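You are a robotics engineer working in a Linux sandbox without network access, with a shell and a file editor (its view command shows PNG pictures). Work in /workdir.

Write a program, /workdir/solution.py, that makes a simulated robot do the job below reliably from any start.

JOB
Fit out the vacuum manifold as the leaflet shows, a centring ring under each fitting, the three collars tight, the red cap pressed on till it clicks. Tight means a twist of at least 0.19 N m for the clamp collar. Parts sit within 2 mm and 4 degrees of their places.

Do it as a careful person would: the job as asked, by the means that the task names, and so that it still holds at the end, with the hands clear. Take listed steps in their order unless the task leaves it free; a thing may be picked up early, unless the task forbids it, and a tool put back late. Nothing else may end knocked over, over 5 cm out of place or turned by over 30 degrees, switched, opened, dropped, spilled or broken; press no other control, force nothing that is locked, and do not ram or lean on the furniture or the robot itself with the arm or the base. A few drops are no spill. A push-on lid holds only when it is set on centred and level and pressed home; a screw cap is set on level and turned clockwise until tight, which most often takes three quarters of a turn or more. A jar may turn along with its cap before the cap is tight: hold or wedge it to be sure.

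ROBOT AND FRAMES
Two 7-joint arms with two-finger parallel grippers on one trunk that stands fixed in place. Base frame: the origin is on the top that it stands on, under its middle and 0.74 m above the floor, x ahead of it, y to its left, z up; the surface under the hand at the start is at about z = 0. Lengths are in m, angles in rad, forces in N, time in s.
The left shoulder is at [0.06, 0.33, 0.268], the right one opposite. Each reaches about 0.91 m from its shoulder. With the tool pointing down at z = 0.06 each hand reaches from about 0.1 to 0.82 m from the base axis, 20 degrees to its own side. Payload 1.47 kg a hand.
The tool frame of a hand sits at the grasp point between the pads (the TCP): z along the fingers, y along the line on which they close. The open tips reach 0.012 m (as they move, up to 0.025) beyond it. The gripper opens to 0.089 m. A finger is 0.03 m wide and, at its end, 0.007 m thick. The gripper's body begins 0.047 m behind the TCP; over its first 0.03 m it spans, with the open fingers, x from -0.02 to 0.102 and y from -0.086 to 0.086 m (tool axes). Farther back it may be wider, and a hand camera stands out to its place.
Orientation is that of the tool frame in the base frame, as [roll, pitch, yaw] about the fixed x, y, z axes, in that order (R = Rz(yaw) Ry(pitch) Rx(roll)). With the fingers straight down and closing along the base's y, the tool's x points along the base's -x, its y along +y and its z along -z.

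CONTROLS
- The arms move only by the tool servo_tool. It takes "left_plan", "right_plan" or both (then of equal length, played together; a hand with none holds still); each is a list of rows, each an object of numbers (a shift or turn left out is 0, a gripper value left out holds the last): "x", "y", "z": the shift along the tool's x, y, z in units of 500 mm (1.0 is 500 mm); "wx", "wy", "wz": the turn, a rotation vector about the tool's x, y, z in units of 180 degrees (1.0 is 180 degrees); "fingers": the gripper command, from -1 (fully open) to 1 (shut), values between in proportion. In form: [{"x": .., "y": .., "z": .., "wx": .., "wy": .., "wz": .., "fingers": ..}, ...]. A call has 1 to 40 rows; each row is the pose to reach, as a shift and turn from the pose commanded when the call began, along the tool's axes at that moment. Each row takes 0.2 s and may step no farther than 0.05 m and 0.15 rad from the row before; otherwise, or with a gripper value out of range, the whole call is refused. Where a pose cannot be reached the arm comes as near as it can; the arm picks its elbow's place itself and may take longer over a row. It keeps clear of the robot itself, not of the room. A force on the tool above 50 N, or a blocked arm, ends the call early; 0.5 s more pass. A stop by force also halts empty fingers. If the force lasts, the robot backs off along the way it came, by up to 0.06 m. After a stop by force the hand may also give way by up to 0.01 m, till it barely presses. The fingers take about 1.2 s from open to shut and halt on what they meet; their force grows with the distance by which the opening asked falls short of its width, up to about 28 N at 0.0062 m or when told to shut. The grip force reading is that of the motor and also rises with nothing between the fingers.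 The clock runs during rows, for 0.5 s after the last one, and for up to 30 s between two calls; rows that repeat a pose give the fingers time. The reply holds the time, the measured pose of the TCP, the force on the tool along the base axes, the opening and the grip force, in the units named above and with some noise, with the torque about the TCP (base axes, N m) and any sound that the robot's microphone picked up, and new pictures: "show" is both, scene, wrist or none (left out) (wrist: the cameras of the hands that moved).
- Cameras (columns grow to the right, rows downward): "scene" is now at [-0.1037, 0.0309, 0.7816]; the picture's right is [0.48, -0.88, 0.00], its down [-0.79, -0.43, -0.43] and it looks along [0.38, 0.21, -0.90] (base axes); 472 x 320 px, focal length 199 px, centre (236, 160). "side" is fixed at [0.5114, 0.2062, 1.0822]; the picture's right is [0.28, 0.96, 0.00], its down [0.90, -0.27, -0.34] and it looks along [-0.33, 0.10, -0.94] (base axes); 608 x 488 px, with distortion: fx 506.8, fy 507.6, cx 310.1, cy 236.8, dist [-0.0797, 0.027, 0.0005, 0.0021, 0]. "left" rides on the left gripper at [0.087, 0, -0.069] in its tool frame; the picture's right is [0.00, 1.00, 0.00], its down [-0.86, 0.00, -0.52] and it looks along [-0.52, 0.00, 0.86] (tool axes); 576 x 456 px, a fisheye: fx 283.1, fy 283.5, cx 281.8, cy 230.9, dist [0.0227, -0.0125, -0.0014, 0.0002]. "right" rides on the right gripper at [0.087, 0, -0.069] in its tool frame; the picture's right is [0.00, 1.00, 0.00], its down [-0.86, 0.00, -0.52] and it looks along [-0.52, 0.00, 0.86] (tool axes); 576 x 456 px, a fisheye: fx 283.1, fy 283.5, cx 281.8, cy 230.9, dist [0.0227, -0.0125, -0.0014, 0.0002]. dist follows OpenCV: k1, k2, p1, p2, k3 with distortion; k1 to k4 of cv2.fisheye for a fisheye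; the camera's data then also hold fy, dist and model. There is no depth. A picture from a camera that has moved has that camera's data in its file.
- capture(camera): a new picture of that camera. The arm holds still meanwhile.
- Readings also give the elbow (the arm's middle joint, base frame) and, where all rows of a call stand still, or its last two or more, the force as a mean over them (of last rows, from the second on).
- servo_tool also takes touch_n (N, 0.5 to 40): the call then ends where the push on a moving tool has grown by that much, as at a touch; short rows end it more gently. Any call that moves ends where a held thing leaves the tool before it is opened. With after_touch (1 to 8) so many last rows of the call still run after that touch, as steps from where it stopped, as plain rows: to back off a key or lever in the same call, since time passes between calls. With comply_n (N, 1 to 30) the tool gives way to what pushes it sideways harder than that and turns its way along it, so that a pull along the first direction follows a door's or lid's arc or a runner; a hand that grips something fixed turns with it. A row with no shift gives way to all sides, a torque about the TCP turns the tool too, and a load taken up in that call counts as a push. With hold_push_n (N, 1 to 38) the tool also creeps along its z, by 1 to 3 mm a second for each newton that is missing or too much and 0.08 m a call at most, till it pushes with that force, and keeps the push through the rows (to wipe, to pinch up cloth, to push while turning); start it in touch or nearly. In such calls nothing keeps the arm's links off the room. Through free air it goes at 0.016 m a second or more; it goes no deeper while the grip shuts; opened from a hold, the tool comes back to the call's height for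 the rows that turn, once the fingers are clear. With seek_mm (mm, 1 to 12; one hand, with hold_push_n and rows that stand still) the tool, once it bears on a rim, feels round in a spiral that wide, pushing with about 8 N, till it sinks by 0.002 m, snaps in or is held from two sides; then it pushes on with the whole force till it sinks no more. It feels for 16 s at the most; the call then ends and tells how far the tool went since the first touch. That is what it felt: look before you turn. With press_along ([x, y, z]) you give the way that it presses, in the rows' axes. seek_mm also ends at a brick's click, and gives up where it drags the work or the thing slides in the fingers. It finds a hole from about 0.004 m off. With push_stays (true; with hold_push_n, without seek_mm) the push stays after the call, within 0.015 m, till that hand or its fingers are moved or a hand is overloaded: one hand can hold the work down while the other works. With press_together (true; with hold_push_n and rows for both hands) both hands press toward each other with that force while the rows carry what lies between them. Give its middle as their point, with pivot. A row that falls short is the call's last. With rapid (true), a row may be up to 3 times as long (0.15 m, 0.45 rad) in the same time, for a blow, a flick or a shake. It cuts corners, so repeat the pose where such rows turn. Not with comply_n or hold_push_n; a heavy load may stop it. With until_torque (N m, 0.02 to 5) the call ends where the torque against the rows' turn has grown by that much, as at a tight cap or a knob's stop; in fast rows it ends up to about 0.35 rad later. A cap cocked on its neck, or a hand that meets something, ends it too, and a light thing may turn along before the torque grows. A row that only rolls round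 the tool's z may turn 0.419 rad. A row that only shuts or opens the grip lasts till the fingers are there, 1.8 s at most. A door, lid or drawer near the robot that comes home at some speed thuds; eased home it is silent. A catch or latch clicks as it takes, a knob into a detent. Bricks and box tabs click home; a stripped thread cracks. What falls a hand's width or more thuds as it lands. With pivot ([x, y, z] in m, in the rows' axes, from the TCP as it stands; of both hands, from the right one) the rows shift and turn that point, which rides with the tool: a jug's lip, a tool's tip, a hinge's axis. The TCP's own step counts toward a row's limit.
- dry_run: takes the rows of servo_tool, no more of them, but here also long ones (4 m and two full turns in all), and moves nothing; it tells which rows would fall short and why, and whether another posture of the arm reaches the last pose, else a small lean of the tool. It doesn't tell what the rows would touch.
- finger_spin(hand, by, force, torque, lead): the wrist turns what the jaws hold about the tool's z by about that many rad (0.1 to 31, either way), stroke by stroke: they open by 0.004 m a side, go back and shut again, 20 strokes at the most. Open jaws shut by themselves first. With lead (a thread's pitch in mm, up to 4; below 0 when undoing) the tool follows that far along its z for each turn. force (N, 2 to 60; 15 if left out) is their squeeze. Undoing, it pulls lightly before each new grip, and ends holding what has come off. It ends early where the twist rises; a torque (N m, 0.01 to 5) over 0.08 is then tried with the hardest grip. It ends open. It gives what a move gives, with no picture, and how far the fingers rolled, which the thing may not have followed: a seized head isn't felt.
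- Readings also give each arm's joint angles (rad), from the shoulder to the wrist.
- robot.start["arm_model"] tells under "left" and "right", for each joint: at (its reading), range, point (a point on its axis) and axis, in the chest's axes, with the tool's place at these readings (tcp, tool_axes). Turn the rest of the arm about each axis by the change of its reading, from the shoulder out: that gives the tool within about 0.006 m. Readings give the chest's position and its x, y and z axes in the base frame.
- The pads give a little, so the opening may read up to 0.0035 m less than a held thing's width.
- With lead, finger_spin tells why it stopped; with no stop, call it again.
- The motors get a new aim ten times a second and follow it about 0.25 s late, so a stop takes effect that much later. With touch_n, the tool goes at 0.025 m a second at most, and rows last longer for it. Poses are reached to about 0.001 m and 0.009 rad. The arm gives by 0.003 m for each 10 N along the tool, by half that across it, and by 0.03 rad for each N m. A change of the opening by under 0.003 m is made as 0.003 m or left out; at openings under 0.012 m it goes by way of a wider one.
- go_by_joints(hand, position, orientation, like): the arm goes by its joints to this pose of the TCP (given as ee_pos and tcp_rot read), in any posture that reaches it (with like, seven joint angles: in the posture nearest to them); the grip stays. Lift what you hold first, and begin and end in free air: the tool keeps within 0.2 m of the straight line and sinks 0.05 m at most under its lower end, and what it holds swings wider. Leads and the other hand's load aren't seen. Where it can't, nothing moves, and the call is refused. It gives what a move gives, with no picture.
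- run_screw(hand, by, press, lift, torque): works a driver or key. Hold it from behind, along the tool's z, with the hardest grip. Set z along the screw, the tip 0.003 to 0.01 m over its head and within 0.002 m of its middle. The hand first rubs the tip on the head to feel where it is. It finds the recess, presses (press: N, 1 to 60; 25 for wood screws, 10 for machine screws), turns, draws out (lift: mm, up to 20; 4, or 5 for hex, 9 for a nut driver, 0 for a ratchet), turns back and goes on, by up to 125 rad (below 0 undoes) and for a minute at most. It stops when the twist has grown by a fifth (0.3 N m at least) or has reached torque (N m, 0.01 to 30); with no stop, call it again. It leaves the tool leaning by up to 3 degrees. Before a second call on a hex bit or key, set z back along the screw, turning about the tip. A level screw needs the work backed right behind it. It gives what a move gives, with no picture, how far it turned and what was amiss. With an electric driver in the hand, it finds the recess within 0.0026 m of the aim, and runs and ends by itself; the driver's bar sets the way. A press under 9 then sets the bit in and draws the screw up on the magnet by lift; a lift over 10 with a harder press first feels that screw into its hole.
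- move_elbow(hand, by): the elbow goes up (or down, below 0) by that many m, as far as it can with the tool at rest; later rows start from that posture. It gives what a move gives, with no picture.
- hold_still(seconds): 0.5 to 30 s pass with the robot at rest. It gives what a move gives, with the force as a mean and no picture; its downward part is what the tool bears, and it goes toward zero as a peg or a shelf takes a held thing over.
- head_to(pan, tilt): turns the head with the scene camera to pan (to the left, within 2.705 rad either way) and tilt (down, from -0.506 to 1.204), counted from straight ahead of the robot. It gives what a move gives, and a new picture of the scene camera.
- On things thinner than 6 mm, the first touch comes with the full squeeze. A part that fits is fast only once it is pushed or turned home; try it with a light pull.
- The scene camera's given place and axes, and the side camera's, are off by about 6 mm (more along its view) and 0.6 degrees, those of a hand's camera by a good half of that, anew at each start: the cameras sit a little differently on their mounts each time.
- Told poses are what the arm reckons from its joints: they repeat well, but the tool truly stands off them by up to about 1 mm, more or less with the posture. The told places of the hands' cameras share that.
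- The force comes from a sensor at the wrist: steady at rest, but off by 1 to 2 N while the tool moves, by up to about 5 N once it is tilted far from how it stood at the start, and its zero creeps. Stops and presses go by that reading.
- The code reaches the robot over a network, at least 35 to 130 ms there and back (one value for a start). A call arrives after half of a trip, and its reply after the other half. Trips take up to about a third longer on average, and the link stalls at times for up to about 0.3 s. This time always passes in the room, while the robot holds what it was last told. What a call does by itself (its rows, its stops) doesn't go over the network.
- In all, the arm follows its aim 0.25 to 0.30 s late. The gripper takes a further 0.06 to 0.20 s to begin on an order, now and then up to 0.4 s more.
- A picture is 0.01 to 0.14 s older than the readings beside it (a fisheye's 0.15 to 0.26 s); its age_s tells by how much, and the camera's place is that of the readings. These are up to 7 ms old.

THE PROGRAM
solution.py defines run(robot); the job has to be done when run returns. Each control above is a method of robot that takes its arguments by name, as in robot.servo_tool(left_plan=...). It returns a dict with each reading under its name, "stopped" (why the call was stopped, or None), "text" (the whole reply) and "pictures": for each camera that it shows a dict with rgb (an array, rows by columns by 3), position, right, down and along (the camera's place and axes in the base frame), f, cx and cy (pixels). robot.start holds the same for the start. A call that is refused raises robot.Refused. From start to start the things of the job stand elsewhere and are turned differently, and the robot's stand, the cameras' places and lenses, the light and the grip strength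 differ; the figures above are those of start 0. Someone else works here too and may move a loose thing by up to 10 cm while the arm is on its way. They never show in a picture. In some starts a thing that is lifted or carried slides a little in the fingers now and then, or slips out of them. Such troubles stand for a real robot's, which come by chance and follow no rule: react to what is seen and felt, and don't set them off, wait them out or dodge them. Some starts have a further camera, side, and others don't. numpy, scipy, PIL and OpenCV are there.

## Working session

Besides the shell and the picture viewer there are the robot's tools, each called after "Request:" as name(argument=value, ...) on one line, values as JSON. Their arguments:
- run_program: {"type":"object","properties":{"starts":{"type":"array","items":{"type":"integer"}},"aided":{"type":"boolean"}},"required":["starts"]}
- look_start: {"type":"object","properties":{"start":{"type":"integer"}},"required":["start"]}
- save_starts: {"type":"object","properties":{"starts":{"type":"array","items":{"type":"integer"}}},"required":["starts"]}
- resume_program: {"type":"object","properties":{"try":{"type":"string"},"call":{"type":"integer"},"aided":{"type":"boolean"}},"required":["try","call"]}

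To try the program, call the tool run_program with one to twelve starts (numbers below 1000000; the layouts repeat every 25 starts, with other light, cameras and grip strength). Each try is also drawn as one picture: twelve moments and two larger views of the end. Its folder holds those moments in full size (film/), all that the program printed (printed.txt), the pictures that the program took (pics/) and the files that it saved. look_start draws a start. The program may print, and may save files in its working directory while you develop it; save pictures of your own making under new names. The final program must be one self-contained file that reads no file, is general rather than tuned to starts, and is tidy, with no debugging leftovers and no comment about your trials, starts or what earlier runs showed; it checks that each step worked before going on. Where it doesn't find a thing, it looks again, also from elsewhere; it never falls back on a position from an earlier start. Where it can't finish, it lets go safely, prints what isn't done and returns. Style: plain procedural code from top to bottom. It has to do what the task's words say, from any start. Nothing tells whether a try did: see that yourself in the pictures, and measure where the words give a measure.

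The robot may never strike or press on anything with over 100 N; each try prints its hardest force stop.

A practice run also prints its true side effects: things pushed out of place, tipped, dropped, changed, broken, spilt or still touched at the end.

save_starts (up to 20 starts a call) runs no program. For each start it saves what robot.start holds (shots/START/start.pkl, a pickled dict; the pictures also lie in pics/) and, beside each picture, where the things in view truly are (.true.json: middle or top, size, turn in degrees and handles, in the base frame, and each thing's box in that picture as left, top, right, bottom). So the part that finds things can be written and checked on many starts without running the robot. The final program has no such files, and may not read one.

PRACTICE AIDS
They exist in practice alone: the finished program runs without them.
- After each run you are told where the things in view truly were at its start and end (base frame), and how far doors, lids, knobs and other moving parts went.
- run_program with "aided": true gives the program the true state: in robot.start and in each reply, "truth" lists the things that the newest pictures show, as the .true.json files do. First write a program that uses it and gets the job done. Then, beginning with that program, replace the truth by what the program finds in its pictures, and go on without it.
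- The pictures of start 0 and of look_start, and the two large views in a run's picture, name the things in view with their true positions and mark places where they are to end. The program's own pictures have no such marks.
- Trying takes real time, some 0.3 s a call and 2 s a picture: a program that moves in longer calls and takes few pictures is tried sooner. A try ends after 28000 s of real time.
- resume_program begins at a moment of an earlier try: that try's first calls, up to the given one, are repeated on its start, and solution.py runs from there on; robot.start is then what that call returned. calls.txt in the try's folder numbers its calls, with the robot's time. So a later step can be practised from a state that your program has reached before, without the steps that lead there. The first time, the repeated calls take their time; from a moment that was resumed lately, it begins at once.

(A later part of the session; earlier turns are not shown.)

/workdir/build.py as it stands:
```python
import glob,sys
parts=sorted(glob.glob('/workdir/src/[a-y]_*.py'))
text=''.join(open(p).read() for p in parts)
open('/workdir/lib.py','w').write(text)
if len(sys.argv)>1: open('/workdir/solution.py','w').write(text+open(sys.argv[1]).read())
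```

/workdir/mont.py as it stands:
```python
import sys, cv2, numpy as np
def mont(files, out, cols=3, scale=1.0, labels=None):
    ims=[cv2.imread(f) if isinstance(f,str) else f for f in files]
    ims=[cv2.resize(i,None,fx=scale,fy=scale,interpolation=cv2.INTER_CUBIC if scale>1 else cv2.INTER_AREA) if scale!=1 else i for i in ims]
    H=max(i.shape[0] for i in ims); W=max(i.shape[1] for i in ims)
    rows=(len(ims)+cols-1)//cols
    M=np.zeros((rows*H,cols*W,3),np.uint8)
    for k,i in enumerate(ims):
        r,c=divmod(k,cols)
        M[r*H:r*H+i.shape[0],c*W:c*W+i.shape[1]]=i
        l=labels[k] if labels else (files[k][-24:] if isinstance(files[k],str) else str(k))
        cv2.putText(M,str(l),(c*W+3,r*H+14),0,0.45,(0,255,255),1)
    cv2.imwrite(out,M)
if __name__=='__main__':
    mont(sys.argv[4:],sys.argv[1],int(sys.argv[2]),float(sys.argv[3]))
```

```bash
cd /workdir && cat src/g_plan.py src/h_hand.py
```

```text
# ---------------------------------------------------------------- planning a transfer

# How each part is taken: height of the finger tips over its foot, its width there, and where to hold it when it lies.
HOLD = {"ring": (0.002, 0.035, 0.005), "gauge": (0.036, 0.030, 0.05), "valve": (0.035, 0.0267, 0.046),
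        "nozzle": (0.010, 0.0245, 0.026), "collar": (0.009, 0.0534, 0.016), "cap": (0.005, 0.021, 0.016)}
# Height of each part's foot when it is let go on a port.
SEAT_Z = {"ring": 0.072, "gauge": 0.078, "valve": 0.078, "nozzle": 0.078, "collar": 0.0735, "cap": 0.1155}
LEANS = (0.0, 0.25, -0.25, 0.5, -0.5, 0.8, -0.8)
LEAN_RANGE = (-0.55, 1.15)


def opening_for(kind):
    return HOLD[kind][1] + 0.016


def grip_at(part, foot, axis, lean):
    """A part in the hand: its foot, axis and covering balls in the tool's frame, and the lean to set it down with."""
    return SimpleNamespace(part=part, foot=foot, axis=axis, lean=lean, balls=part_balls(part.kind, foot, axis))


def usual_grip(part, lean):
    height, width, _ = HOLD[part.kind]
    axis = UP @ pointing_down(0, lean)
    return grip_at(part, tip_reach(width) * UP - (height + 0.009 * abs(np.sin(lean))) * axis, axis, lean)


def way_out(job, hand, pose, shifts, room, width, load):
    """The best posture for a pose from which the tool can go straight by one of some shifts."""
    joints, costs = (found[:4] for found in ranked_postures(job, hand, pose, room, width, margin=job.margin))
    for shift in shifts if len(joints) else ():
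        passed, reached = follow(hand, joints, pose[0] + shift, pose[1])
        gaps = clearance(hand, passed.reshape(-1, 7), room, width, load).reshape(len(passed), -1)
        for k in np.flatnonzero(reached & (gaps.min(0) > job.margin - 0.002) & (gaps[-1] > 0.008)):
            return SimpleNamespace(cost=costs[k] + 40 * np.maximum(0, 0.02 - gaps[:, k]).mean(), hand=hand, axes=pose[1],
                                   shift=shift, near=joints[k], above=passed[-1, k])
    return None


def best_way(job, hand, grip, foot, attitudes, rise, without, taking):
    """The best way for a hand, in one of some attitudes, to take a part whose foot is here or to set it here."""
    room, ways = room_for(job, hand, without), []
    for axes in attitudes:
        shifts = [axes[:, 2] * rise / axes[2, 2], rise * UP] if taking and -0.99 < axes[2, 2] < -0.6 else [rise * UP]
        ways.append(way_out(job, hand, (foot - axes @ grip.foot, axes), shifts, room, opening_for(grip.part.kind),
                            grip.balls if taking else None))
    for way in sorted(filter(None, ways), key=lambda way: way.cost)[:6]:
        if parked_choice(job, OTHER[hand], [way.near, way.above])[1] > 0.003:
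            way.grip, way.foot = grip, foot
            return way
    return None


def stack_on(job, port):
    return [part for part in job.parts if part.port == port]


def stack_top(job, port):
    return max([PORT_TOP] + [part.foot[2] + SHAPES[part.kind].height for part in stack_on(job, port)])


def port_under(job, foot):
    return next((port for port in range(3) if norm((foot - port_place(job.manifold, port))[:2]) < 0.02 and foot[2] > 0.05), None)


def way_over_port(job, hand, grip, foot, attitudes, port):
    without = [port, grip.part] + [part for part in stack_on(job, port) if grip.part.kind != "collar" or part.kind == "ring"]
    return best_way(job, hand, grip, foot, attitudes, max(max(stack_top(job, port) + 0.05, 0.165) - foot[2], 0.06), without, False)


def way_to_port(job, hand, grip, port):
    foot = np.append(port_place(job.manifold, port)[:2], SEAT_Z[grip.part.kind])
    return way_over_port(job, hand, grip, foot, pointing_down(YAWS, grip.lean), port)


def way_to_part(job, hand, grip, attitudes):
    part = grip.part
    if port_under(job, part.foot) is not None:
        return way_over_port(job, hand, grip, part.foot, attitudes, port_under(job, part.foot))
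    lowest = part.foot[2] - rest_height(part.kind, part.axis)
    return best_way(job, hand, grip, part.foot, attitudes, max(0.1 - lowest, 0.08), [part], True)


def way_to_table(job, hand, grip, near):
    """A way to set a held part down on a free stretch of the table."""
    spots = work_grid(job, 0.04)[4:-3, 2:-2].reshape(-1, 3)
    room = np.minimum(free_table(job, spots, [grip.part]), 0.11)
    ranks = np.argsort(norm(spots - near * [1, 1, 0]) - 8 * room + (spots[:, 0] < 0.15))
    height = rest_height(grip.part.kind, pointing_down(0, grip.lean) @ grip.axis) + 0.003
    for spot in spots[ranks[room[ranks] > 0.045][:24:3]]:
        way = best_way(job, hand, grip, spot + height * UP, pointing_down(YAWS[::2], grip.lean), 0.11, [grip.part], False)
        if way and way.cost < 6:
            return way
    return None


def plan_transfer(job, part, port):
    """The ways to a standing part and on to its port (or to the table), with the hand and lean that suit both best."""
    best = (np.inf, None)
    for lean, hand in itertools.product(LEANS, HANDS):
        toll, grip = abs(lean) * (24 if part.kind == "ring" else 12), usual_grip(part, lean)
        way = toll < best[0] and way_to_part(job, hand, grip, pointing_down(YAWS, lean))
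        if way and toll + way.cost < best[0]:
            onward = way_to_table(job, hand, grip, part.foot) if port is None else way_to_port(job, hand, grip, port)
            if onward and toll + way.cost + onward.cost < best[0]:
                best = (toll + way.cost + onward.cost, (way, onward))
    return best[1]


def plan_righting(job, part):
    """The ways to take a part that lies or stands on its head, and to set it down as far upright as one turn allows."""
    tilt, direction = np.arccos(part.axis[2]), np.arctan2(part.axis[1], part.axis[0])
    wanted = tilt if tilt < 2.3 else tilt - np.pi / 2
    along = HOLD[part.kind][2] if tilt < 2.3 else SHAPES[part.kind].height / 2
    height = rest_height(part.kind, part.axis) + along * part.axis[2]
    options = []
    for side, lean in itertools.product((1, -1), (0.0, 0.25, -0.25, -0.45, -0.6, 0.6, 0.9, 1.1)):
        depth = min(0.008, (height - 0.002 - 0.013 * abs(np.sin(lean))) / np.cos(lean))
        later = np.clip(lean - side * wanted, *LEAN_RANGE)
        short = abs(lean - side * wanted - later)
        if depth > -0.002 and (short < 0.3 or abs(lean) < 0.5):
            axis = UP @ pointing_down(0, lean - side * tilt)
            grip = grip_at(part, (tip_reach(HOLD[part.kind][1]) - depth) * UP - along * axis, axis, later if short < 0.3 else lean)
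            yaws = YAWS if abs(part.axis[2]) == 1 else np.array([direction + (side < 0) * np.pi])
            options.append((8 * min(short, 1) + 9 * (short >= 0.3) + 3 * abs(lean) - 200 * depth, grip, pointing_down(yaws, lean)))
    for _, grip, attitudes in sorted(options, key=lambda option: option[0]):
        for way in sorted(filter(None, (way_to_part(job, hand, grip, attitudes) for hand in HANDS)), key=lambda way: way.cost):
            onward = way_to_table(job, way.hand, grip, part.foot)
            if onward:
                return way, onward
    return None


def plan_move(job, part, port):
    """The ways for a part's next move and whether that ends on its port; a tight squeeze is the last resort."""
    for job.margin in (0.004, 0.001):
        ways = plan_transfer(job, part, port) if part.axis[2] == 1 else None
        if ways:
            return *ways, True
        ways = plan_transfer(job, part, None) if part.axis[2] == 1 else plan_righting(job, part)
        if ways:
            return *ways, False
    raise Setback(f"no hand gets at the {part.kind}")


# ---------------------------------------------------------------- taking and setting down

TRIES_ROUND = [radius * rot_z(angle)[:, 0] for radius, first in ((0.0012, 0), (0.0024, 0.5))
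               for angle in first + np.arange(6) * np.pi / 3]


def point_of(job, hand, local):
    place, axes = tool_pose(job, hand)
    return place + axes @ local


def bring(job, hand, local, target, **options):
    """Take a point that rides with the tool to a target, allowing for how far the arm falls short of its aim."""
    return servo(job, hand, job.aim[hand][0] + target - point_of(job, hand, local), **options)


def shift_by(job, hand, shift, **options):
    return servo(job, hand, job.aim[hand][0] + shift, **options)


def rise(job, hand):
    """Go back up to where the hand began to come down."""
    if job.back_out[hand] is not None:
        servo(job, hand, job.back_out[hand], step=0.012)
        if norm(tool_pose(job, hand)[0] - job.back_out[hand]) > 0.01:
            servo(job, hand, job.back_out[hand], step=0.012)
    job.back_out[hand] = None


def holds(job, hand):
    return abs(reading(job, hand, "width") - HOLD[job.grip[hand].part.kind][1]) < 0.006 and not job.let_slip


def check_held(job, hand):
    if not holds(job, hand):
        raise Setback(f"the {job.grip[hand].part.kind} slipped out of the fingers")


def take(job, way, onward):
    """Pick a part up. False if things are not as they were seen, so that another plan is needed."""
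    hand, part, local = way.hand, way.grip.part, way.grip.foot
    travel(job, hand, way.above, [way.near, onward.above, onward.near])
    set_opening(job, hand, opening_for(part.kind))
    view = look(job, hand)
    if not recheck(job, view if port_under(job, part.foot) is not None else mask_furniture(job, view), part):
        return False
    job.back_out[hand] = job.aim[hand][0]
    bring(job, hand, local, part.foot + way.shift)
    for target, step in ((part.foot + 0.008 * unit(way.shift), 0.005), (part.foot, 0.002)):
        bring(job, hand, local, target, step=step, touch_n=6)
        if norm(point_of(job, hand, local) - target) > 0.004:
            raise Setback(f"the fingers met something on their way to the {part.kind}")
    match, foot = fit_outline(look(job, hand), part.kind, part.foot, part.axis, reach=0.006)
    note("near %.2f" % match, 1000 * (foot - part.foot)[:2])
    if match < 0.6 * LEAST[part.kind][1] or norm(foot - part.foot) > 0.0045:
        raise Setback(f"the {part.kind} is not between the fingers")
    place, axes = tool_pose(job, hand)
    width = set_opening(job, hand, 0)
    if abs(width - HOLD[part.kind][1]) > 0.004:
        raise Setback(f"the fingers did not get the {part.kind}")
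    job.grip[hand] = grip_at(part, (part.foot - place) @ axes * [1, 0, 1], way.grip.axis, way.grip.lean)
    part.foot, job.let_slip = None, False
    shift_by(job, hand, 0.007 * UP, step=0.004)
    check_held(job, hand)
    rise(job, hand)
    check_held(job, hand)
    return True


def refit_grip(job, hand, view):
    """Allow for a part that has slid down in the fingers; one that has turned in them has to be taken anew."""
    grip, (place, axes) = job.grip[hand], tool_pose(job, hand)
    pads = tip_reach(HOLD[grip.part.kind][1]) * UP - 0.004 * UP
    fits = []
    for tilt in (0, -0.1, 0.1, -0.2, 0.2, -0.35, 0.35):
        foot, axis = place + axes @ (pads + rot_y(tilt) @ (grip.foot - pads)), axes @ rot_y(tilt) @ grip.axis
        match, slid = fit_outline(view, grip.part.kind, foot - 0.006 * UP, axis, 0.011, np.array([UP, 0.2 * axes[:, 1]]))
        fits.append((match + 0.07 * (tilt == 0), tilt, slid - foot, (slid - place) @ axes, axis @ axes))
    match, tilt, slide, foot, axis = max(fits, key=lambda fit: fit[0])
    note("grip %.2f" % match, tilt or "", 1000 * slide[2:])
    if match > 0.25 and (tilt or abs(slide[2]) > 0.0012):
        job.grip[hand] = grip_at(grip.part, foot * [1, 0, 1], axis, grip.lean - tilt)
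    if match > 0.25 and tilt:
        raise Setback(f"the {grip.part.kind} has turned in the fingers")


def seat_in(job, view, hand, port):
    """The middle of a port, measured on the topmost thing that the next part has to go over."""
    stack = sorted(stack_on(job, port), key=lambda part: part.foot[2] + SHAPES[part.kind].height)
    guess = port_place(job.manifold_for[hand], port)
    kind, level = (stack[-1].kind, stack[-1].foot[2]) if stack else ("port", BORE_Z)
    clamped = any(part.fast for part in stack)
    match, foot = fit_outline(view, "clamped nozzle" if clamped else kind, np.append(guess[:2], level), reach=0.004)
    note("seat %.2f" % match, 1000 * (foot - guess)[:2])
    if match > 0.7 * LEAST.get(kind, LEAST["ring"])[1] and norm((foot - guess)[:2]) < 0.003:
        return foot
    if clamped:
        return guess
    if stack:
        stack[-1].port = None
    raise Setback(f"port {port + 1} does not look as it should")


def lower_onto(job, hand, seat, free_to):
    """Lower the held part till it touches, and try round about if it stays high."""
    def touch_down(spot):
        bring(job, hand, job.grip[hand].foot, spot - 0.004 * UP, step=0.001, touch_n=3)
        check_held(job, hand)
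        note("touch", 1000 * (point_of(job, hand, job.grip[hand].foot) - seat))
        return point_of(job, hand, job.grip[hand].foot)[2] - seat[2]

    def move_over(spot, height, **options):
        bring(job, hand, job.grip[hand].foot, np.append(spot[:2], height), **options)
        check_held(job, hand)

    move_over(seat, point_of(job, hand, job.grip[hand].foot)[2])
    for step in (0.005, 0.002):
        move_over(seat, free_to, step=step, touch_n=6)
    tried = [(touch_down(seat), np.zeros(3))]
    if tried[0][0] > 0.0018:
        refit_grip(job, hand, look(job, hand))
        tried = [(point_of(job, hand, job.grip[hand].foot)[2] - seat[2], np.zeros(3))]
    for offset in TRIES_ROUND + [None]:
        if tried[-1][0] < max(0.0018, tried[0][0] - 0.002) and tried[-1][0] < 0.004:
            return
        offset = min(tried, key=lambda trial: trial[0] + 0.3 * norm(trial[1]))[1] if offset is None else offset
        shift_by(job, hand, 0.003 * UP)
        move_over(seat + offset, point_of(job, hand, job.grip[hand].foot)[2])
        tried.append((touch_down(seat + offset), offset))
    if tried[-1][0] > 0.007:
        raise Setback(f"the {job.grip[hand].part.kind} does not go down on its seat")


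def let_go(job, hand):
    part, axis = job.grip[hand].part, tool_pose(job, hand)[1] @ job.grip[hand].axis
    part.foot, part.axis = point_of(job, hand, job.grip[hand].foot), UP if axis[2] > 0.9 else axis
    job.grip[hand] = None
    set_opening(job, hand, opening_for(part.kind))
    rise(job, hand)


def check_seated(job, hand, part, seat, port):
    view = look(job, hand)
    match, foot = fit_outline(view, part.kind, seat, reach=0.005)
    note("set %.2f" % match, 1000 * (foot - seat)[:2])
    if match < 0.75 * LEAST[part.kind][1] or norm(foot - seat) > 0.002:
        raise Setback(f"the {part.kind} does not sit right on port {port + 1}")
    part.foot, part.axis, part.port, part.fallen = foot, UP, port, False


def put_on(job, way, port):
    hand, part = way.hand, way.grip.part
    travel(job, hand, way.above, [way.near])
    check_held(job, hand)
    view = look(job, hand)
    refit_grip(job, hand, view)
    seat = np.append(seat_in(job, view, hand, port)[:2], SEAT_Z[part.kind])
    job.back_out[hand] = job.aim[hand][0]
    try:
        lower_onto(job, hand, seat, max(seat[2] + 0.009, stack_top(job, port) + (0.004 if part.kind == "cap" else -0.009)))
        let_go(job, hand)
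    except Setback:
        if holds(job, hand):
            raise
        free_hand(job, hand)
    check_seated(job, hand, part, seat, port)


def put_down(job, way):
    """Set the held part on the table; one that does not stand upright there will be looked for anew."""
    hand, part = way.hand, way.grip.part
    travel(job, hand, way.above, [way.near])
    job.back_out[hand] = job.aim[hand][0]
    for height, step, touch in ((0.012, 0.005, 6), (-0.004, 0.001, 3)):
        check_held(job, hand)
        bring(job, hand, job.grip[hand].foot, way.foot + height * UP, step=step, touch_n=touch)
    let_go(job, hand)
    job.last_seen = part.foot
    part.foot, part.fallen = (part.foot * [1, 1, 0], False) if part.axis[2] == 1 else (None, True)


def free_hand(job, hand):
    """Leave a hand empty and clear of the table: set down what it holds, or note where it lost it."""
    grip = job.grip[hand]
    if grip and not holds(job, hand):
        job.last_seen, grip.part.fallen, job.grip[hand] = tool_pose(job, hand)[0], True, None
    if not job.grip[hand] and job.back_out[hand] is not None:
        set_opening(job, hand, min(max(reading(job, hand, "width"), job.opened_to[hand]), FULL_WIDTH))
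    rise(job, hand)
    if job.grip[hand]:
        way = way_to_table(job, hand, grip, tool_pose(job, hand)[0])
        if not way:
            raise Setback(f"no room to set the {grip.part.kind} down")
        put_down(job, way)


def move_on(job, kind, port):
    """Bring a part of this kind to a port, or as a step towards that, to stand on the table."""
    if lost_parts(job):
        search(job, [], job.last_seen)
    loose = [part for part in job.parts if part.kind == kind and part.port is None]
    part = min(loose, key=lambda part: norm((part.foot - port_place(job.manifold, port))[:2]))
    way, onward, direct = plan_move(job, part, port)
    note("%s%d %s c%.1f l%.2f>%.2f" % (kind, port, way.hand[0], way.cost + onward.cost, np.arccos(-way.axes[2, 2]), way.grip.lean), "" if direct else "<<stage>>")
    if not take(job, way, onward):
        note("<<replan>>")
    elif direct:
        put_on(job, onward, port)
    else:
        put_down(job, onward)
```

```bash
cd /workdir && cat src/i_finish.py src/j_run.py; cat tv.py lg.py
```

```text
# ---------------------------------------------------------------- tightening and pressing

TURNING_Z = 0.105
TURNING_OPENING = 0.063
LEAD = 0.00037
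WANTED_TWIST = 0.26
LEAST_TWIST = 0.215


def way_to_turn(job, collar):
    """A way down to a collar with room for a long clockwise stroke."""
    options = []
    for hand, yaw in itertools.product(HANDS, YAWS):
        room = room_for(job, hand, [collar.port] + stack_on(job, collar.port))
        way = way_out(job, hand, (np.append(collar.foot[:2], TURNING_Z), pointing_down(yaw)), [0.11 * UP], room, TURNING_OPENING, None)
        if way:
            sweep = way.near + np.arange(13)[:, None] * 0.2 * np.eye(7)[6] * SIGN[hand][6]
            free = (clearance(hand, sweep, room, TURNING_OPENING) > 0.004) & (np.abs(sweep[:, 6]) < 2.7)
            way.sweep = sweep[:np.append(free, False).argmin()]
            if len(way.sweep) > 4:
                options.append((way.cost + 20 / len(way.sweep), len(options), way))
    for _, _, way in sorted(options)[:8]:
        if parked_choice(job, OTHER[way.hand], [way.above, *way.sweep[::3]])[1] > 0.003:
            return way
    raise Setback(f"no room to turn the collar on port {collar.port + 1}")


def twist_home(job, hand):
    """Turn on in small steps till the twist is high enough or rises no more; gives the highest twist."""
    highest = 0.0
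    for _ in range(25):
        highest = max(highest, reading(job, hand, "ft_torque")[2] - job.idle_twist)
        note("%.2f" % (reading(job, hand, "ft_torque")[2] - job.idle_twist))
        if highest > WANTED_TWIST:
            break
        place, axes = job.aim[hand]
        servo(job, hand, place, axes @ rot_z(0.03), rest=2)
    return highest


def tighten(job, collar):
    way = way_to_turn(job, collar)
    hand, stroke = way.hand, 0.2 * (len(way.sweep) - 1)
    travel(job, hand, way.above, way.sweep[::3])
    set_opening(job, hand, TURNING_OPENING)
    match, foot = fit_outline(look(job, hand), "collar", collar.foot, reach=0.004)
    note("turn %s %.1f %.2f" % (hand[0], stroke, match), 1000 * (foot - collar.foot)[:2])
    if match < 0.6 * LEAST["collar"][1]:
        raise Setback(f"the collar on port {collar.port + 1} is not as it was left")
    start = np.append(foot[:2], TURNING_Z)
    job.back_out[hand] = job.aim[hand][0]
    bring(job, hand, np.zeros(3), start + way.shift)
    for target in (start + 0.01 * UP, start):
        if bring(job, hand, np.zeros(3), target, step=0.005, touch_n=6)["stopped"]:
            raise Setback("the fingers met something on their way to the collar")
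    start, turned, twist = job.aim[hand][0], 0.0, 0.0
    while turned < 30 and twist < LEAST_TWIST:
        job.idle_twist = order(job, "hold_still", seconds=0.5)[f"{hand}_ft_torque"][2]
        if abs(set_opening(job, hand, 0) - HOLD["collar"][1]) > 0.004:
            raise Setback("the fingers did not get the collar")
        reply = servo(job, hand, start - LEAD * stroke * UP, way.axes @ rot_z(stroke), turn_step=0.12, until_torque=0.12)
        turned += max(to_rotvec(way.axes.T @ tool_pose(job, hand)[1])[2], 0.5)
        if reply["stopped"]:
            note("stop %.1f" % turned)
            twist = twist_home(job, hand)
        set_opening(job, hand, TURNING_OPENING)
        servo(job, hand, start, way.axes, turn_step=0.4)
    rise(job, hand)
    if twist < LEAST_TWIST:
        raise Setback(f"the collar on port {collar.port + 1} does not get tight")
    collar.foot, collar.fast = np.append(collar.foot[:2], 0.067), True


def press_home(job, cap):
    """Press on the cap with the shut fingers till it clicks."""
    top = cap.foot + SHAPES["cap"].height * UP
    tips = tip_reach(0) * UP
    ways = [way_out(job, hand, (top + tips, pointing_down(yaw)), [0.07 * UP], room_for(job, hand, stack_on(job, cap.port)), 0.0, None)
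            for hand, yaw in itertools.product(HANDS, YAWS)]
    way = min((way for way in ways if way), key=lambda way: way.cost, default=None)
    if not way:
        raise Setback("no hand gets over the cap")
    hand = way.hand
    travel(job, hand, way.above, [way.near])
    match, foot = fit_outline(look(job, hand), "cap", cap.foot, reach=0.005)
    if match < LEAST["cap"][1]:
        cap.port = None
        raise Setback("the cap is no longer on the nozzle")
    top = np.append(foot[:2], top[2])
    set_opening(job, hand, 0)
    job.back_out[hand] = job.aim[hand][0]
    for height in (0.06, 0.012, 0.006):
        bring(job, hand, tips, top + height * UP, step=0.005, touch_n=6, rest=2)
    idle = reading(job, hand, "force")
    heard = bring(job, hand, tips, top - 0.004 * UP, step=0.001, touch_n=3)["text"]
    note("cap touch", 1000 * (point_of(job, hand, tips) - top))
    for _ in range(25):
        force = reading(job, hand, "force") - idle
        if "heard" in heard or force[2] > 44:
            break
        heard = shift_by(job, hand, 0.0002 * force * [1, 1, 0] - 0.0015 * UP, rest=2)["text"]
    note("%.0f/%.0f@%.1f" % (force[2], norm(force[:2]), 1000 * (point_of(job, hand, tips) - top)[2]))
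    rise(job, hand)
    if "heard" not in heard:
        raise Setback("the cap did not click")
    cap.fast = True


# ---------------------------------------------------------------- the job

PORT_NAMES = ("GAUGE", "VENT", "PUMP")
STEPS = [("ring", 0), ("ring", 1), ("ring", 2), ("gauge", 0), ("valve", 1), ("nozzle", 2),
         ("collar", 0), ("collar", 1), ("collar", 2), ("cap", 2)]


def get_bearings(job):
    for hand in HANDS:
        job.aim[hand] = tool_pose(job, hand)
    for hand in HANDS:
        stand_up(job, hand)
    find_furniture(job)
    views = []
    for hand in sorted(HANDS, key=lambda hand: -norm(SHOULDER[hand][:2] - job.manifold[:2])):
        views += calibrate(job, hand)
    search(job, [mask_furniture(job, view) for view in views])
    note_stand(job)


def open_steps(job):
    """The steps (kind, port, part if it is there already) that are still to be done, in the leaflet's order."""
    steps = [(kind, port, next((part for part in stack_on(job, port) if part.kind == kind), None)) for kind, port in STEPS]
    return [(kind, port, part) for kind, port, part in steps if not part or kind in ("collar", "cap") and not part.fast]


def work_through(job):
    rounds = dict.fromkeys(STEPS, 0)
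    while open_steps(job):
        kind, port, part = open_steps(job)[0]
        rounds[kind, port] += 1
        if rounds[kind, port] > 14:
            raise Setback(f"too many tries with the {kind}")
        try:
            for hand in HANDS:
                free_hand(job, hand)
            if not part:
                move_on(job, kind, port)
            elif kind == "collar":
                tighten(job, part)
            else:
                press_home(job, part)
        except Setback as trouble:
            note("SET:", trouble)
            print(f"Setback: {trouble}.")


def run(robot):
    job = SimpleNamespace(
        robot=robot, state=dict(robot.start), aim={}, parts=[Part(kind) for kind in KIT], stand=None, manifold_for={},
        parked=dict.fromkeys(HANDS, True), grip=dict.fromkeys(HANDS), back_out=dict.fromkeys(HANDS),
        opened_to=dict.fromkeys(HANDS, FULL_WIDTH), last_seen=None, let_slip=False, margin=0.004,
        mount_error={camera: np.zeros(6) for camera in HANDS + ("scene",)})
    try:
        get_bearings(job)
        work_through(job)
    except Setback as trouble:
        print(f"Giving up: {trouble}.")
    for hand in HANDS:
        try:
            free_hand(job, hand)
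        except Setback as trouble:
            print(f"Setback: {trouble}.")
    left = ", ".join(f"{kind} on {PORT_NAMES[port]}" for kind, port, _ in open_steps(job))
    print(f"Not done: {left}." if left else "The manifold is fitted out.")
import numpy as np,cv2,json,pickle,os,glob,time
from lib import *
from lay import things
from mont import mont
np.set_printoptions(precision=4,suppress=True,linewidth=200)
def pic(path):
    d=json.load(open(path.replace('.png','.json')));d['rgb']=cv2.imread(path)[:,:,::-1].copy()
    if 'dist' in d:d['dist']=np.array(d['dist'])
    return d
def fakejob(state): return SimpleNamespace(state=state)
def overlay(view,rgb,items,centre,size=70,zoom=4):
    c=project(view,np.array(centre,float)).astype(int)
    im=cv2.copyMakeBorder(rgb[:,:,::-1],400,400,400,400,0)[c[1]+400-size:c[1]+400+size,c[0]+400-size:c[0]+400+size]
    im=cv2.resize(im,None,fx=zoom,fy=zoom,interpolation=cv2.INTER_CUBIC)
    for kind,foot,axis in items:
        P,T=outline(SHAPES[kind],np.array(foot,float),np.array(axis,float),view.place);s=in_sight(view,P)
        for p,ok in zip((project(view,P)-c+size+.5)*zoom-.5,s):
            cv2.circle(im,(int(p[0]*16),int(p[1]*16)),12,(0,255,255) if ok else (255,0,255),-1,cv2.LINE_AA,4)
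    return im
KIND={'centring ring':'ring','gauge head':'gauge','vent valve':'valve','hose nozzle':'nozzle','clamp collar':'collar','dust cap':'cap'}
def rec(f): return pickle.load(open(f,'rb'))
def viewof(r,error=None):
    v=as_view(r['picture'],r['error'] if error is None else error);v.depth=depth_map(v,*robot_balls(fakejob(r['state'])));return v
def jobof(r):
    job=SimpleNamespace(state=dict(r['state']),parts=[],parked={h:False for h in HANDS},grip={h:None for h in HANDS},manifold=r['manifold'],leaflet=r['leaflet'],stand=r['stand'],manifold_for=r['manifold_for'],mount_error=r['mounts'])
    for k,f,a,p in r['parts']:
        q=Part(k);q.foot,q.axis,q.port=f,a,p;job.parts.append(q)
    return job
def V(run,n): return rec(glob.glob(f'runs/{run}')[0]+f'/v{n:03d}.pkl')
def truth(r,kind): return [(t['centre'],t['tilt'],t['yaw']) for t in r['truth'] if KIND.get(t['name'])==kind]
import lib; lib.note=lambda *a:print(*a)
import sys,re,glob
for d in sys.argv[1:]:
    print('==',d)
    for l in open(glob.glob(f'runs/{d}')[0]+'/log.txt').read().splitlines():
        g=[list(map(float,m.split())) for m in re.findall(r'grip [\d.-]+ \[([^\]]*)\]',l)]
        odd='<<' in l or 'SET' in l or l.count('touch')>1 or any(max(map(abs,x))>1.6 for x in g)
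        if odd: print(re.sub(r' +',' ',l)[:420])
```

```bash
cd /workdir && python3 build.py hook.py && python3 -c "import solution" && rm -f log.txt && ls runs | tail -5
```

```text
017_start6
017_start8
018_start4
019_start2
019_start7
```

Request:
run_program(starts=[9,10,11,12,13,14,15,16], aided=true)

```text
start 9: the program ran to its end; ended at 1011 s after 580 calls; force stops 0; side effects: none; picture: runs/020_start9/film.png
truly, at the start (base frame, m): centring ring middle [0.474, 0.539, 0.021], turned -161.0 degrees; gauge head middle [0.233, 0.363, 0.035], turned -129.0 degrees; centring ring middle [0.408, 0.516, 0.021], turned -161.0 degrees; vent valve middle [0.466, 0.673, 0.028], turned -109.0 degrees; centring ring middle [0.342, 0.493, 0.021], turned -161.0 degrees; hose nozzle middle [0.544, 0.592, 0.027], turned 168.0 degrees; clamp collar middle [0.326, 0.056, 0.011], turned 35.0 degrees; clamp collar middle [-0.098, 0.101, 0.011], turned -47.0 degrees; clamp collar middle [0.107, 0.226, 0.011], turned -122.0 degrees; dust cap middle [0.19, 0.025, 0.012], turned 53.0 degrees; leaflet middle [0.48, -0.027, 0.133], turned -133.0 degrees; ring stand middle [0.408, 0.516, 0.011], turned -161.0 degrees
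truly, at the end (base frame, m): centring ring middle [0.186, 0.181, 0.076], turned 139.0 degrees; gauge head middle [0.313, 0.309, 0.113], turned -144.0 degrees; centring ring middle [0.25, 0.245, 0.076], turned 173.0 degrees; vent valve middle [0.25, 0.245, 0.106], turned -58.0 degrees; centring ring middle [0.313, 0.309, 0.076], turned 156.0 degrees; hose nozzle middle [0.186, 0.181, 0.105], turned 31.0 degrees; clamp collar middle [0.25, 0.245, 0.078], turned -17.0 degrees; clamp collar middle [0.186, 0.182, 0.078], turned 96.0 degrees; clamp collar middle [0.313, 0.309, 0.078], turned -82.0 degrees; dust cap middle [0.186, 0.181, 0.126], turned 52.0 degrees; leaflet middle [0.48, -0.027, 0.133], turned -133.0 degrees
Setback: the valve slipped out of the fingers.
The manifold is fitted out.

start 10: the program ran to its end; ended at 927 s after 542 calls; force stops 0; side effects: none; picture: runs/020_start10/film.png
truly, at the start (base frame, m): centring ring middle [0.096, 0.131, 0.021], turned -85.0 degrees; gauge head middle [0.333, 0.257, 0.035], turned -15.0 degrees; centring ring middle [0.102, 0.062, 0.021], turned -85.0 degrees; vent valve middle [0.23, 0.108, 0.028], turned 156.0 degrees; centring ring middle [0.108, -0.008, 0.021], turned -85.0 degrees; hose nozzle middle [-0.018, 0.119, 0.027], turned -96.0 degrees; clamp collar middle [0.351, -0.259, 0.011], turned 84.0 degrees; clamp collar middle [0.223, -0.41, 0.011], turned -175.0 degrees; clamp collar middle [0.045, -0.469, 0.011], turned -85.0 degrees; dust cap middle [0.357, -0.189, 0.012], turned 174.0 degrees; leaflet middle [0.55, -0.115, 0.133], turned -107.0 degrees; ring stand middle [0.102, 0.062, 0.011], turned -85.0 degrees
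truly, at the end (base frame, m): centring ring middle [0.203, -0.24, 0.076], turned -12.0 degrees; gauge head middle [0.204, -0.06, 0.113], turned -73.0 degrees; centring ring middle [0.204, -0.15, 0.076], turned 140.0 degrees; vent valve middle [0.204, -0.15, 0.106], turned 111.0 degrees; centring ring middle [0.203, -0.06, 0.076], turned -145.0 degrees; hose nozzle middle [0.203, -0.239, 0.105], turned 41.0 degrees; clamp collar middle [0.203, -0.06, 0.078], turned 107.0 degrees; clamp collar middle [0.203, -0.15, 0.078], turned 164.0 degrees; clamp collar middle [0.203, -0.24, 0.078], turned 60.0 degrees; dust cap middle [0.203, -0.239, 0.126], turned 129.0 degrees; leaflet middle [0.55, -0.115, 0.133], turned -107.0 degrees; ring stand middle [0.102, 0.062, 0.011], turned -85.0 degrees
Setback: the gauge is not between the fingers.
The manifold is fitted out.

start 11: the program ran to its end; ended at 925 s after 546 calls; force stops 0; side effects: none; picture: runs/020_start11/film.png
truly, at the start (base frame, m): centring ring middle [0.484, 0.462, 0.021], turned -127.0 degrees; gauge head middle [0.546, 0.303, 0.035], turned -41.0 degrees; centring ring middle [0.442, 0.407, 0.021], turned -127.0 degrees; vent valve middle [0.34, 0.182, 0.028], turned -7.0 degrees; centring ring middle [0.4, 0.351, 0.021], turned -127.0 degrees; hose nozzle middle [0.24, 0.346, 0.027], turned 174.0 degrees; clamp collar middle [0.091, 0.223, 0.011], turned 132.0 degrees; clamp collar middle [0.137, -0.026, 0.011], turned 137.0 degrees; clamp collar middle [0.453, 0.141, 0.011], turned -89.0 degrees; dust cap middle [0.231, -0.06, 0.012], turned 77.0 degrees; leaflet middle [0.518, -0.021, 0.133], turned -136.0 degrees; ring stand middle [0.442, 0.407, 0.011],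 turned -127.0 degrees
truly, at the end (base frame, m): centring ring middle [0.186, 0.111, 0.076], turned -175.0 degrees; gauge head middle [0.314, 0.238, 0.113], turned -54.0 degrees; centring ring middle [0.25, 0.175, 0.076], turned -144.0 degrees; vent valve middle [0.25, 0.175, 0.106], turned -97.0 degrees; centring ring middle [0.313, 0.238, 0.076], turned -145.0 degrees; hose nozzle middle [0.186, 0.111, 0.105], turned -171.0 degrees; clamp collar middle [0.25, 0.175, 0.078], turned -128.0 degrees; clamp collar middle [0.186, 0.111, 0.078], turned -170.0 degrees; clamp collar middle [0.313, 0.238, 0.078], turned -34.0 degrees; dust cap middle [0.186, 0.111, 0.126], turned 107.0 degrees; leaflet middle [0.518, -0.021, 0.133], turned -136.0 degrees
Setback: the gauge is not between the fingers.
The manifold is fitted out.

start 12: the program ran to its end; ended at 972 s after 562 calls; force stops 0; side effects: none; picture: runs/020_start12/film.png
truly, at the start (base frame, m): centring ring middle [0.441, 0.494, 0.021], turned -139.0 degrees; gauge head middle [0.416, 0.133, 0.035], turned -53.0 degrees; centring ring middle [0.387, 0.448, 0.021], turned -139.0 degrees; vent valve middle [0.537, 0.321, 0.028], turned 143.0 degrees; centring ring middle [0.334, 0.402, 0.021], turned -139.0 degrees; hose nozzle middle [0.338, 0.155, 0.027], turned 81.0 degrees; clamp collar middle [0.08, -0.098, 0.011], turned 101.0 degrees; clamp collar middle [-0.136, 0.056, 0.011], turned -175.0 degrees; clamp collar middle [0.136, 0.021, 0.011], turned 28.0 degrees; dust cap middle [0.105, 0.212, 0.012], turned 40.0 degrees; leaflet middle [0.505, 0.001, 0.133], turned -136.0 degrees; ring stand middle [0.387, 0.448, 0.011], turned -139.0 degrees
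truly, at the end (base frame, m): centring ring middle [0.186, 0.111, 0.076], turned 180.0 degrees; gauge head middle [0.313, 0.239, 0.113], turned -39.0 degrees; centring ring middle [0.25, 0.174, 0.076], turned -144.0 degrees; vent valve middle [0.25, 0.174, 0.106], turned 98.0 degrees; centring ring middle [0.313, 0.239, 0.076], turned -143.0 degrees; hose nozzle middle [0.186, 0.111, 0.105], turned -159.0 degrees; clamp collar middle [0.25, 0.175, 0.078], turned 132.0 degrees; clamp collar middle [0.186, 0.111, 0.078], turned -60.0 degrees; clamp collar middle [0.313, 0.238, 0.078], turned 83.0 degrees; dust cap middle [0.186, 0.111, 0.126], turned -148.0 degrees; leaflet middle [0.505, 0.001, 0.133], turned -136.0 degrees
The manifold is fitted out.

start 13: the program ran to its end; ended at 978 s after 544 calls; force stops 0; side effects: none; picture: runs/020_start13/film.png
truly, at the start (base frame, m): centring ring middle [0.465, 0.5, 0.021], turned -136.0 degrees; gauge head middle [0.584, 0.54, 0.035], turned -153.0 degrees; centring ring middle [0.414, 0.452, 0.021], turned -136.0 degrees; vent valve middle [0.231, 0.419, 0.028], turned 153.0 degrees; centring ring middle [0.364, 0.403, 0.021], turned -136.0 degrees; hose nozzle middle [0.455, 0.356, 0.027], turned 82.0 degrees; clamp collar middle [0.151, -0.089, 0.011], turned -61.0 degrees; clamp collar middle [-0.089, 0.106, 0.011], turned -78.0 degrees; clamp collar middle [0.18, 0.065, 0.011], turned -171.0 degrees; dust cap middle [0.233, 0.154, 0.012], turned 37.0 degrees; leaflet middle [0.597, 0.045, 0.133], turned -144.0 degrees; ring stand middle [0.414, 0.452, 0.011], turned -136.0 degrees
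truly, at the end (base frame, m): centring ring middle [0.186, 0.181, 0.076], turned 118.0 degrees; gauge head middle [0.314, 0.309, 0.113], turned 177.0 degrees; centring ring middle [0.25, 0.246, 0.076], turned 179.0 degrees; vent valve middle [0.249, 0.246, 0.106], turned 138.0 degrees; centring ring middle [0.313, 0.309, 0.076], turned 179.0 degrees; hose nozzle middle [0.185, 0.181, 0.105], turned -8.0 degrees; clamp collar middle [0.25, 0.245, 0.078], turned -67.0 degrees; clamp collar middle [0.186, 0.182, 0.078], turned 20.0 degrees; clamp collar middle [0.313, 0.309, 0.078], turned 168.0 degrees; dust cap middle [0.185, 0.181, 0.126], turned 128.0 degrees; ring stand middle [0.414, 0.452, 0.011], turned -136.0 degrees
The manifold is fitted out.

start 14: the program ran to its end; ended at 165 s after 112 calls; force stops 0; side effects: none; picture: runs/020_start14/film.png
truly, at the start (base frame, m): centring ring middle [0.463, 0.43, 0.021], turned -134.0 degrees; gauge head middle [0.443, 0.116, 0.035], turned -101.0 degrees; centring ring middle [0.414, 0.379, 0.021], turned -134.0 degrees; vent valve middle [0.266, 0.381, 0.028], turned 128.0 degrees; centring ring middle [0.366, 0.329, 0.021], turned -134.0 degrees; hose nozzle middle [0.389, 0.199, 0.027], turned -71.0 degrees; clamp collar middle [0.068, -0.189, 0.011], turned 105.0 degrees; clamp collar middle [0.161, 0.263, 0.011], turned 116.0 degrees; clamp collar middle [0.303, -0.019, 0.011], turned -75.0 degrees; dust cap middle [0.259, 0.109, 0.012], turned -52.0 degrees; leaflet middle [0.517, -0.092, 0.133], turned -140.0 degrees; ring stand middle [0.414, 0.379, 0.011], turned -134.0 degrees
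truly, at the end (base frame, m): centring ring middle [0.463, 0.43, 0.021], turned -134.0 degrees; gauge head middle [0.443, 0.116, 0.035], turned -101.0 degrees; centring ring middle [0.414, 0.379, 0.021], turned -134.0 degrees; vent valve middle [0.266, 0.381, 0.028], turned 128.0 degrees; centring ring middle [0.366, 0.329, 0.021], turned -134.0 degrees; hose nozzle middle [0.389, 0.199, 0.027], turned -71.0 degrees; clamp collar middle [0.068, -0.189, 0.011], turned 105.0 degrees; clamp collar middle [0.161, 0.263, 0.011], turned 116.0 degrees; clamp collar middle [0.303, -0.019, 0.011], turned -75.0 degrees; dust cap middle [0.259, 0.109, 0.012], turned -52.0 degrees
Giving up: no free way for the right arm.
Not done: ring on GAUGE, ring on VENT, ring on PUMP, gauge on GAUGE, valve on VENT, nozzle on PUMP, collar on GAUGE, collar on VENT, collar on PUMP, cap on PUMP.

start 15: the program ran to its end; ended at 1296 s after 798 calls; force stops 0; side effects: none; picture: runs/020_start15/film.png
truly, at the start (base frame, m): centring ring middle [0.453, 0.492, 0.021], turned -122.0 degrees; gauge head middle [0.255, 0.073, 0.035], turned 90.0 degrees; centring ring middle [0.417, 0.432, 0.021], turned -122.0 degrees; vent valve middle [0.174, 0.281, 0.028], turned 160.0 degrees; centring ring middle [0.38, 0.373, 0.021], turned -122.0 degrees; hose nozzle middle [0.278, 0.347, 0.027], turned -10.0 degrees; clamp collar middle [0.141, 0.202, 0.011], turned 43.0 degrees; clamp collar middle [-0.118, -0.048, 0.011], turned 67.0 degrees; clamp collar middle [0.271, -0.106, 0.011], turned -23.0 degrees; dust cap middle [0.079, 0.013, 0.012], turned 157.0 degrees; leaflet middle [0.546, 0.07, 0.133], turned -138.0 degrees; ring stand middle [0.417, 0.432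, 0.011], turned -122.0 degrees
truly, at the end (base frame, m): centring ring middle [0.186, 0.111, 0.076], turned -167.0 degrees; gauge head middle [0.313, 0.238, 0.113], turned 67.0 degrees; centring ring middle [0.25, 0.175, 0.076], turned -150.0 degrees; vent valve middle [0.25, 0.176, 0.106], turned -140.0 degrees; centring ring middle [0.313, 0.238, 0.076], turned -138.0 degrees; hose nozzle middle [0.186, 0.112, 0.105], turned -56.0 degrees; clamp collar middle [0.221, 0.4, 0.011], turned -15.0 degrees; clamp collar middle [-0.118, -0.048, 0.011], turned 67.0 degrees; clamp collar middle [0.271, -0.106, 0.011], turned -23.0 degrees; dust cap middle [0.079, 0.013, 0.012], turned 157.0 degrees; ring stand middle [0.417, 0.432, 0.011], turned -122.0 degrees
Setback: the gauge slipped out of the fingers.
Setback: port 1 does not look as it should.
Setback: port 1 does not look as it should.
Setback: port 1 does not look as it should.
Setback: port 1 does not look as it should.
Setback: port 1 does not look as it should.
Setback: port 1 does not look as it should.
Setback: port 1 does not look as it should.
Setback: port 1 does not look as it should.
Setback: port 1 does not look as it should.
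Setback: port 1 does not look as it should.
Setback: port 1 does not look as it should.
Setback: port 1 does not look as it should.
Setback: port 1 does not look as it should.
Giving up: too many tries with the gauge.
Not done: gauge on GAUGE, collar on GAUGE, collar on VENT, collar on PUMP, cap on PUMP.

start 16: the program ran to its end; ended at 910 s after 530 calls; force stops 0; side effects: none; picture: runs/020_start16/film.png
truly, at the start (base frame, m): centring ring middle [0.157, 0.58, 0.021], turned -69.0 degrees; gauge head middle [0.138, 0.218, 0.035], turned -63.0 degrees; centring ring middle [0.182, 0.515, 0.021], turned -69.0 degrees; vent valve middle [0.412, 0.393, 0.028], turned 173.0 degrees; centring ring middle [0.207, 0.45, 0.021], turned -69.0 degrees; hose nozzle middle [0.311, 0.261, 0.027], turned 166.0 degrees; clamp collar middle [0.259, -0.196, 0.011], turned -161.0 degrees; clamp collar middle [0.336, 0.15, 0.011], turned 94.0 degrees; clamp collar middle [0.19, -0.032, 0.011], turned 36.0 degrees; dust cap middle [0.144, 0.101, 0.012], turned 139.0 degrees; leaflet middle [0.552, 0.076, 0.133], turned -89.0 degrees; ring stand middle [0.182, 0.515, 0.011], turned -69.0 degrees
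truly, at the end (base frame, m): centring ring middle [0.253, 0.11, 0.076], turned 170.0 degrees; gauge head middle [0.253, 0.29, 0.113], turned -18.0 degrees; centring ring middle [0.253, 0.199, 0.076], turned -128.0 degrees; vent valve middle [0.253, 0.199, 0.106], turned 158.0 degrees; centring ring middle [0.253, 0.29, 0.076], turned -112.0 degrees; hose nozzle middle [0.253, 0.109, 0.105], turned 106.0 degrees; clamp collar middle [0.253, 0.11, 0.078], turned 176.0 degrees; clamp collar middle [0.253, 0.29, 0.078], turned 164.0 degrees; clamp collar middle [0.253, 0.2, 0.078], turned 30.0 degrees; dust cap middle [0.253, 0.109, 0.126], turned 64.0 degrees; leaflet middle [0.552, 0.076, 0.133], turned -89.0 degrees
Setback: the collar is not between the fingers.
The manifold is fitted out.
```

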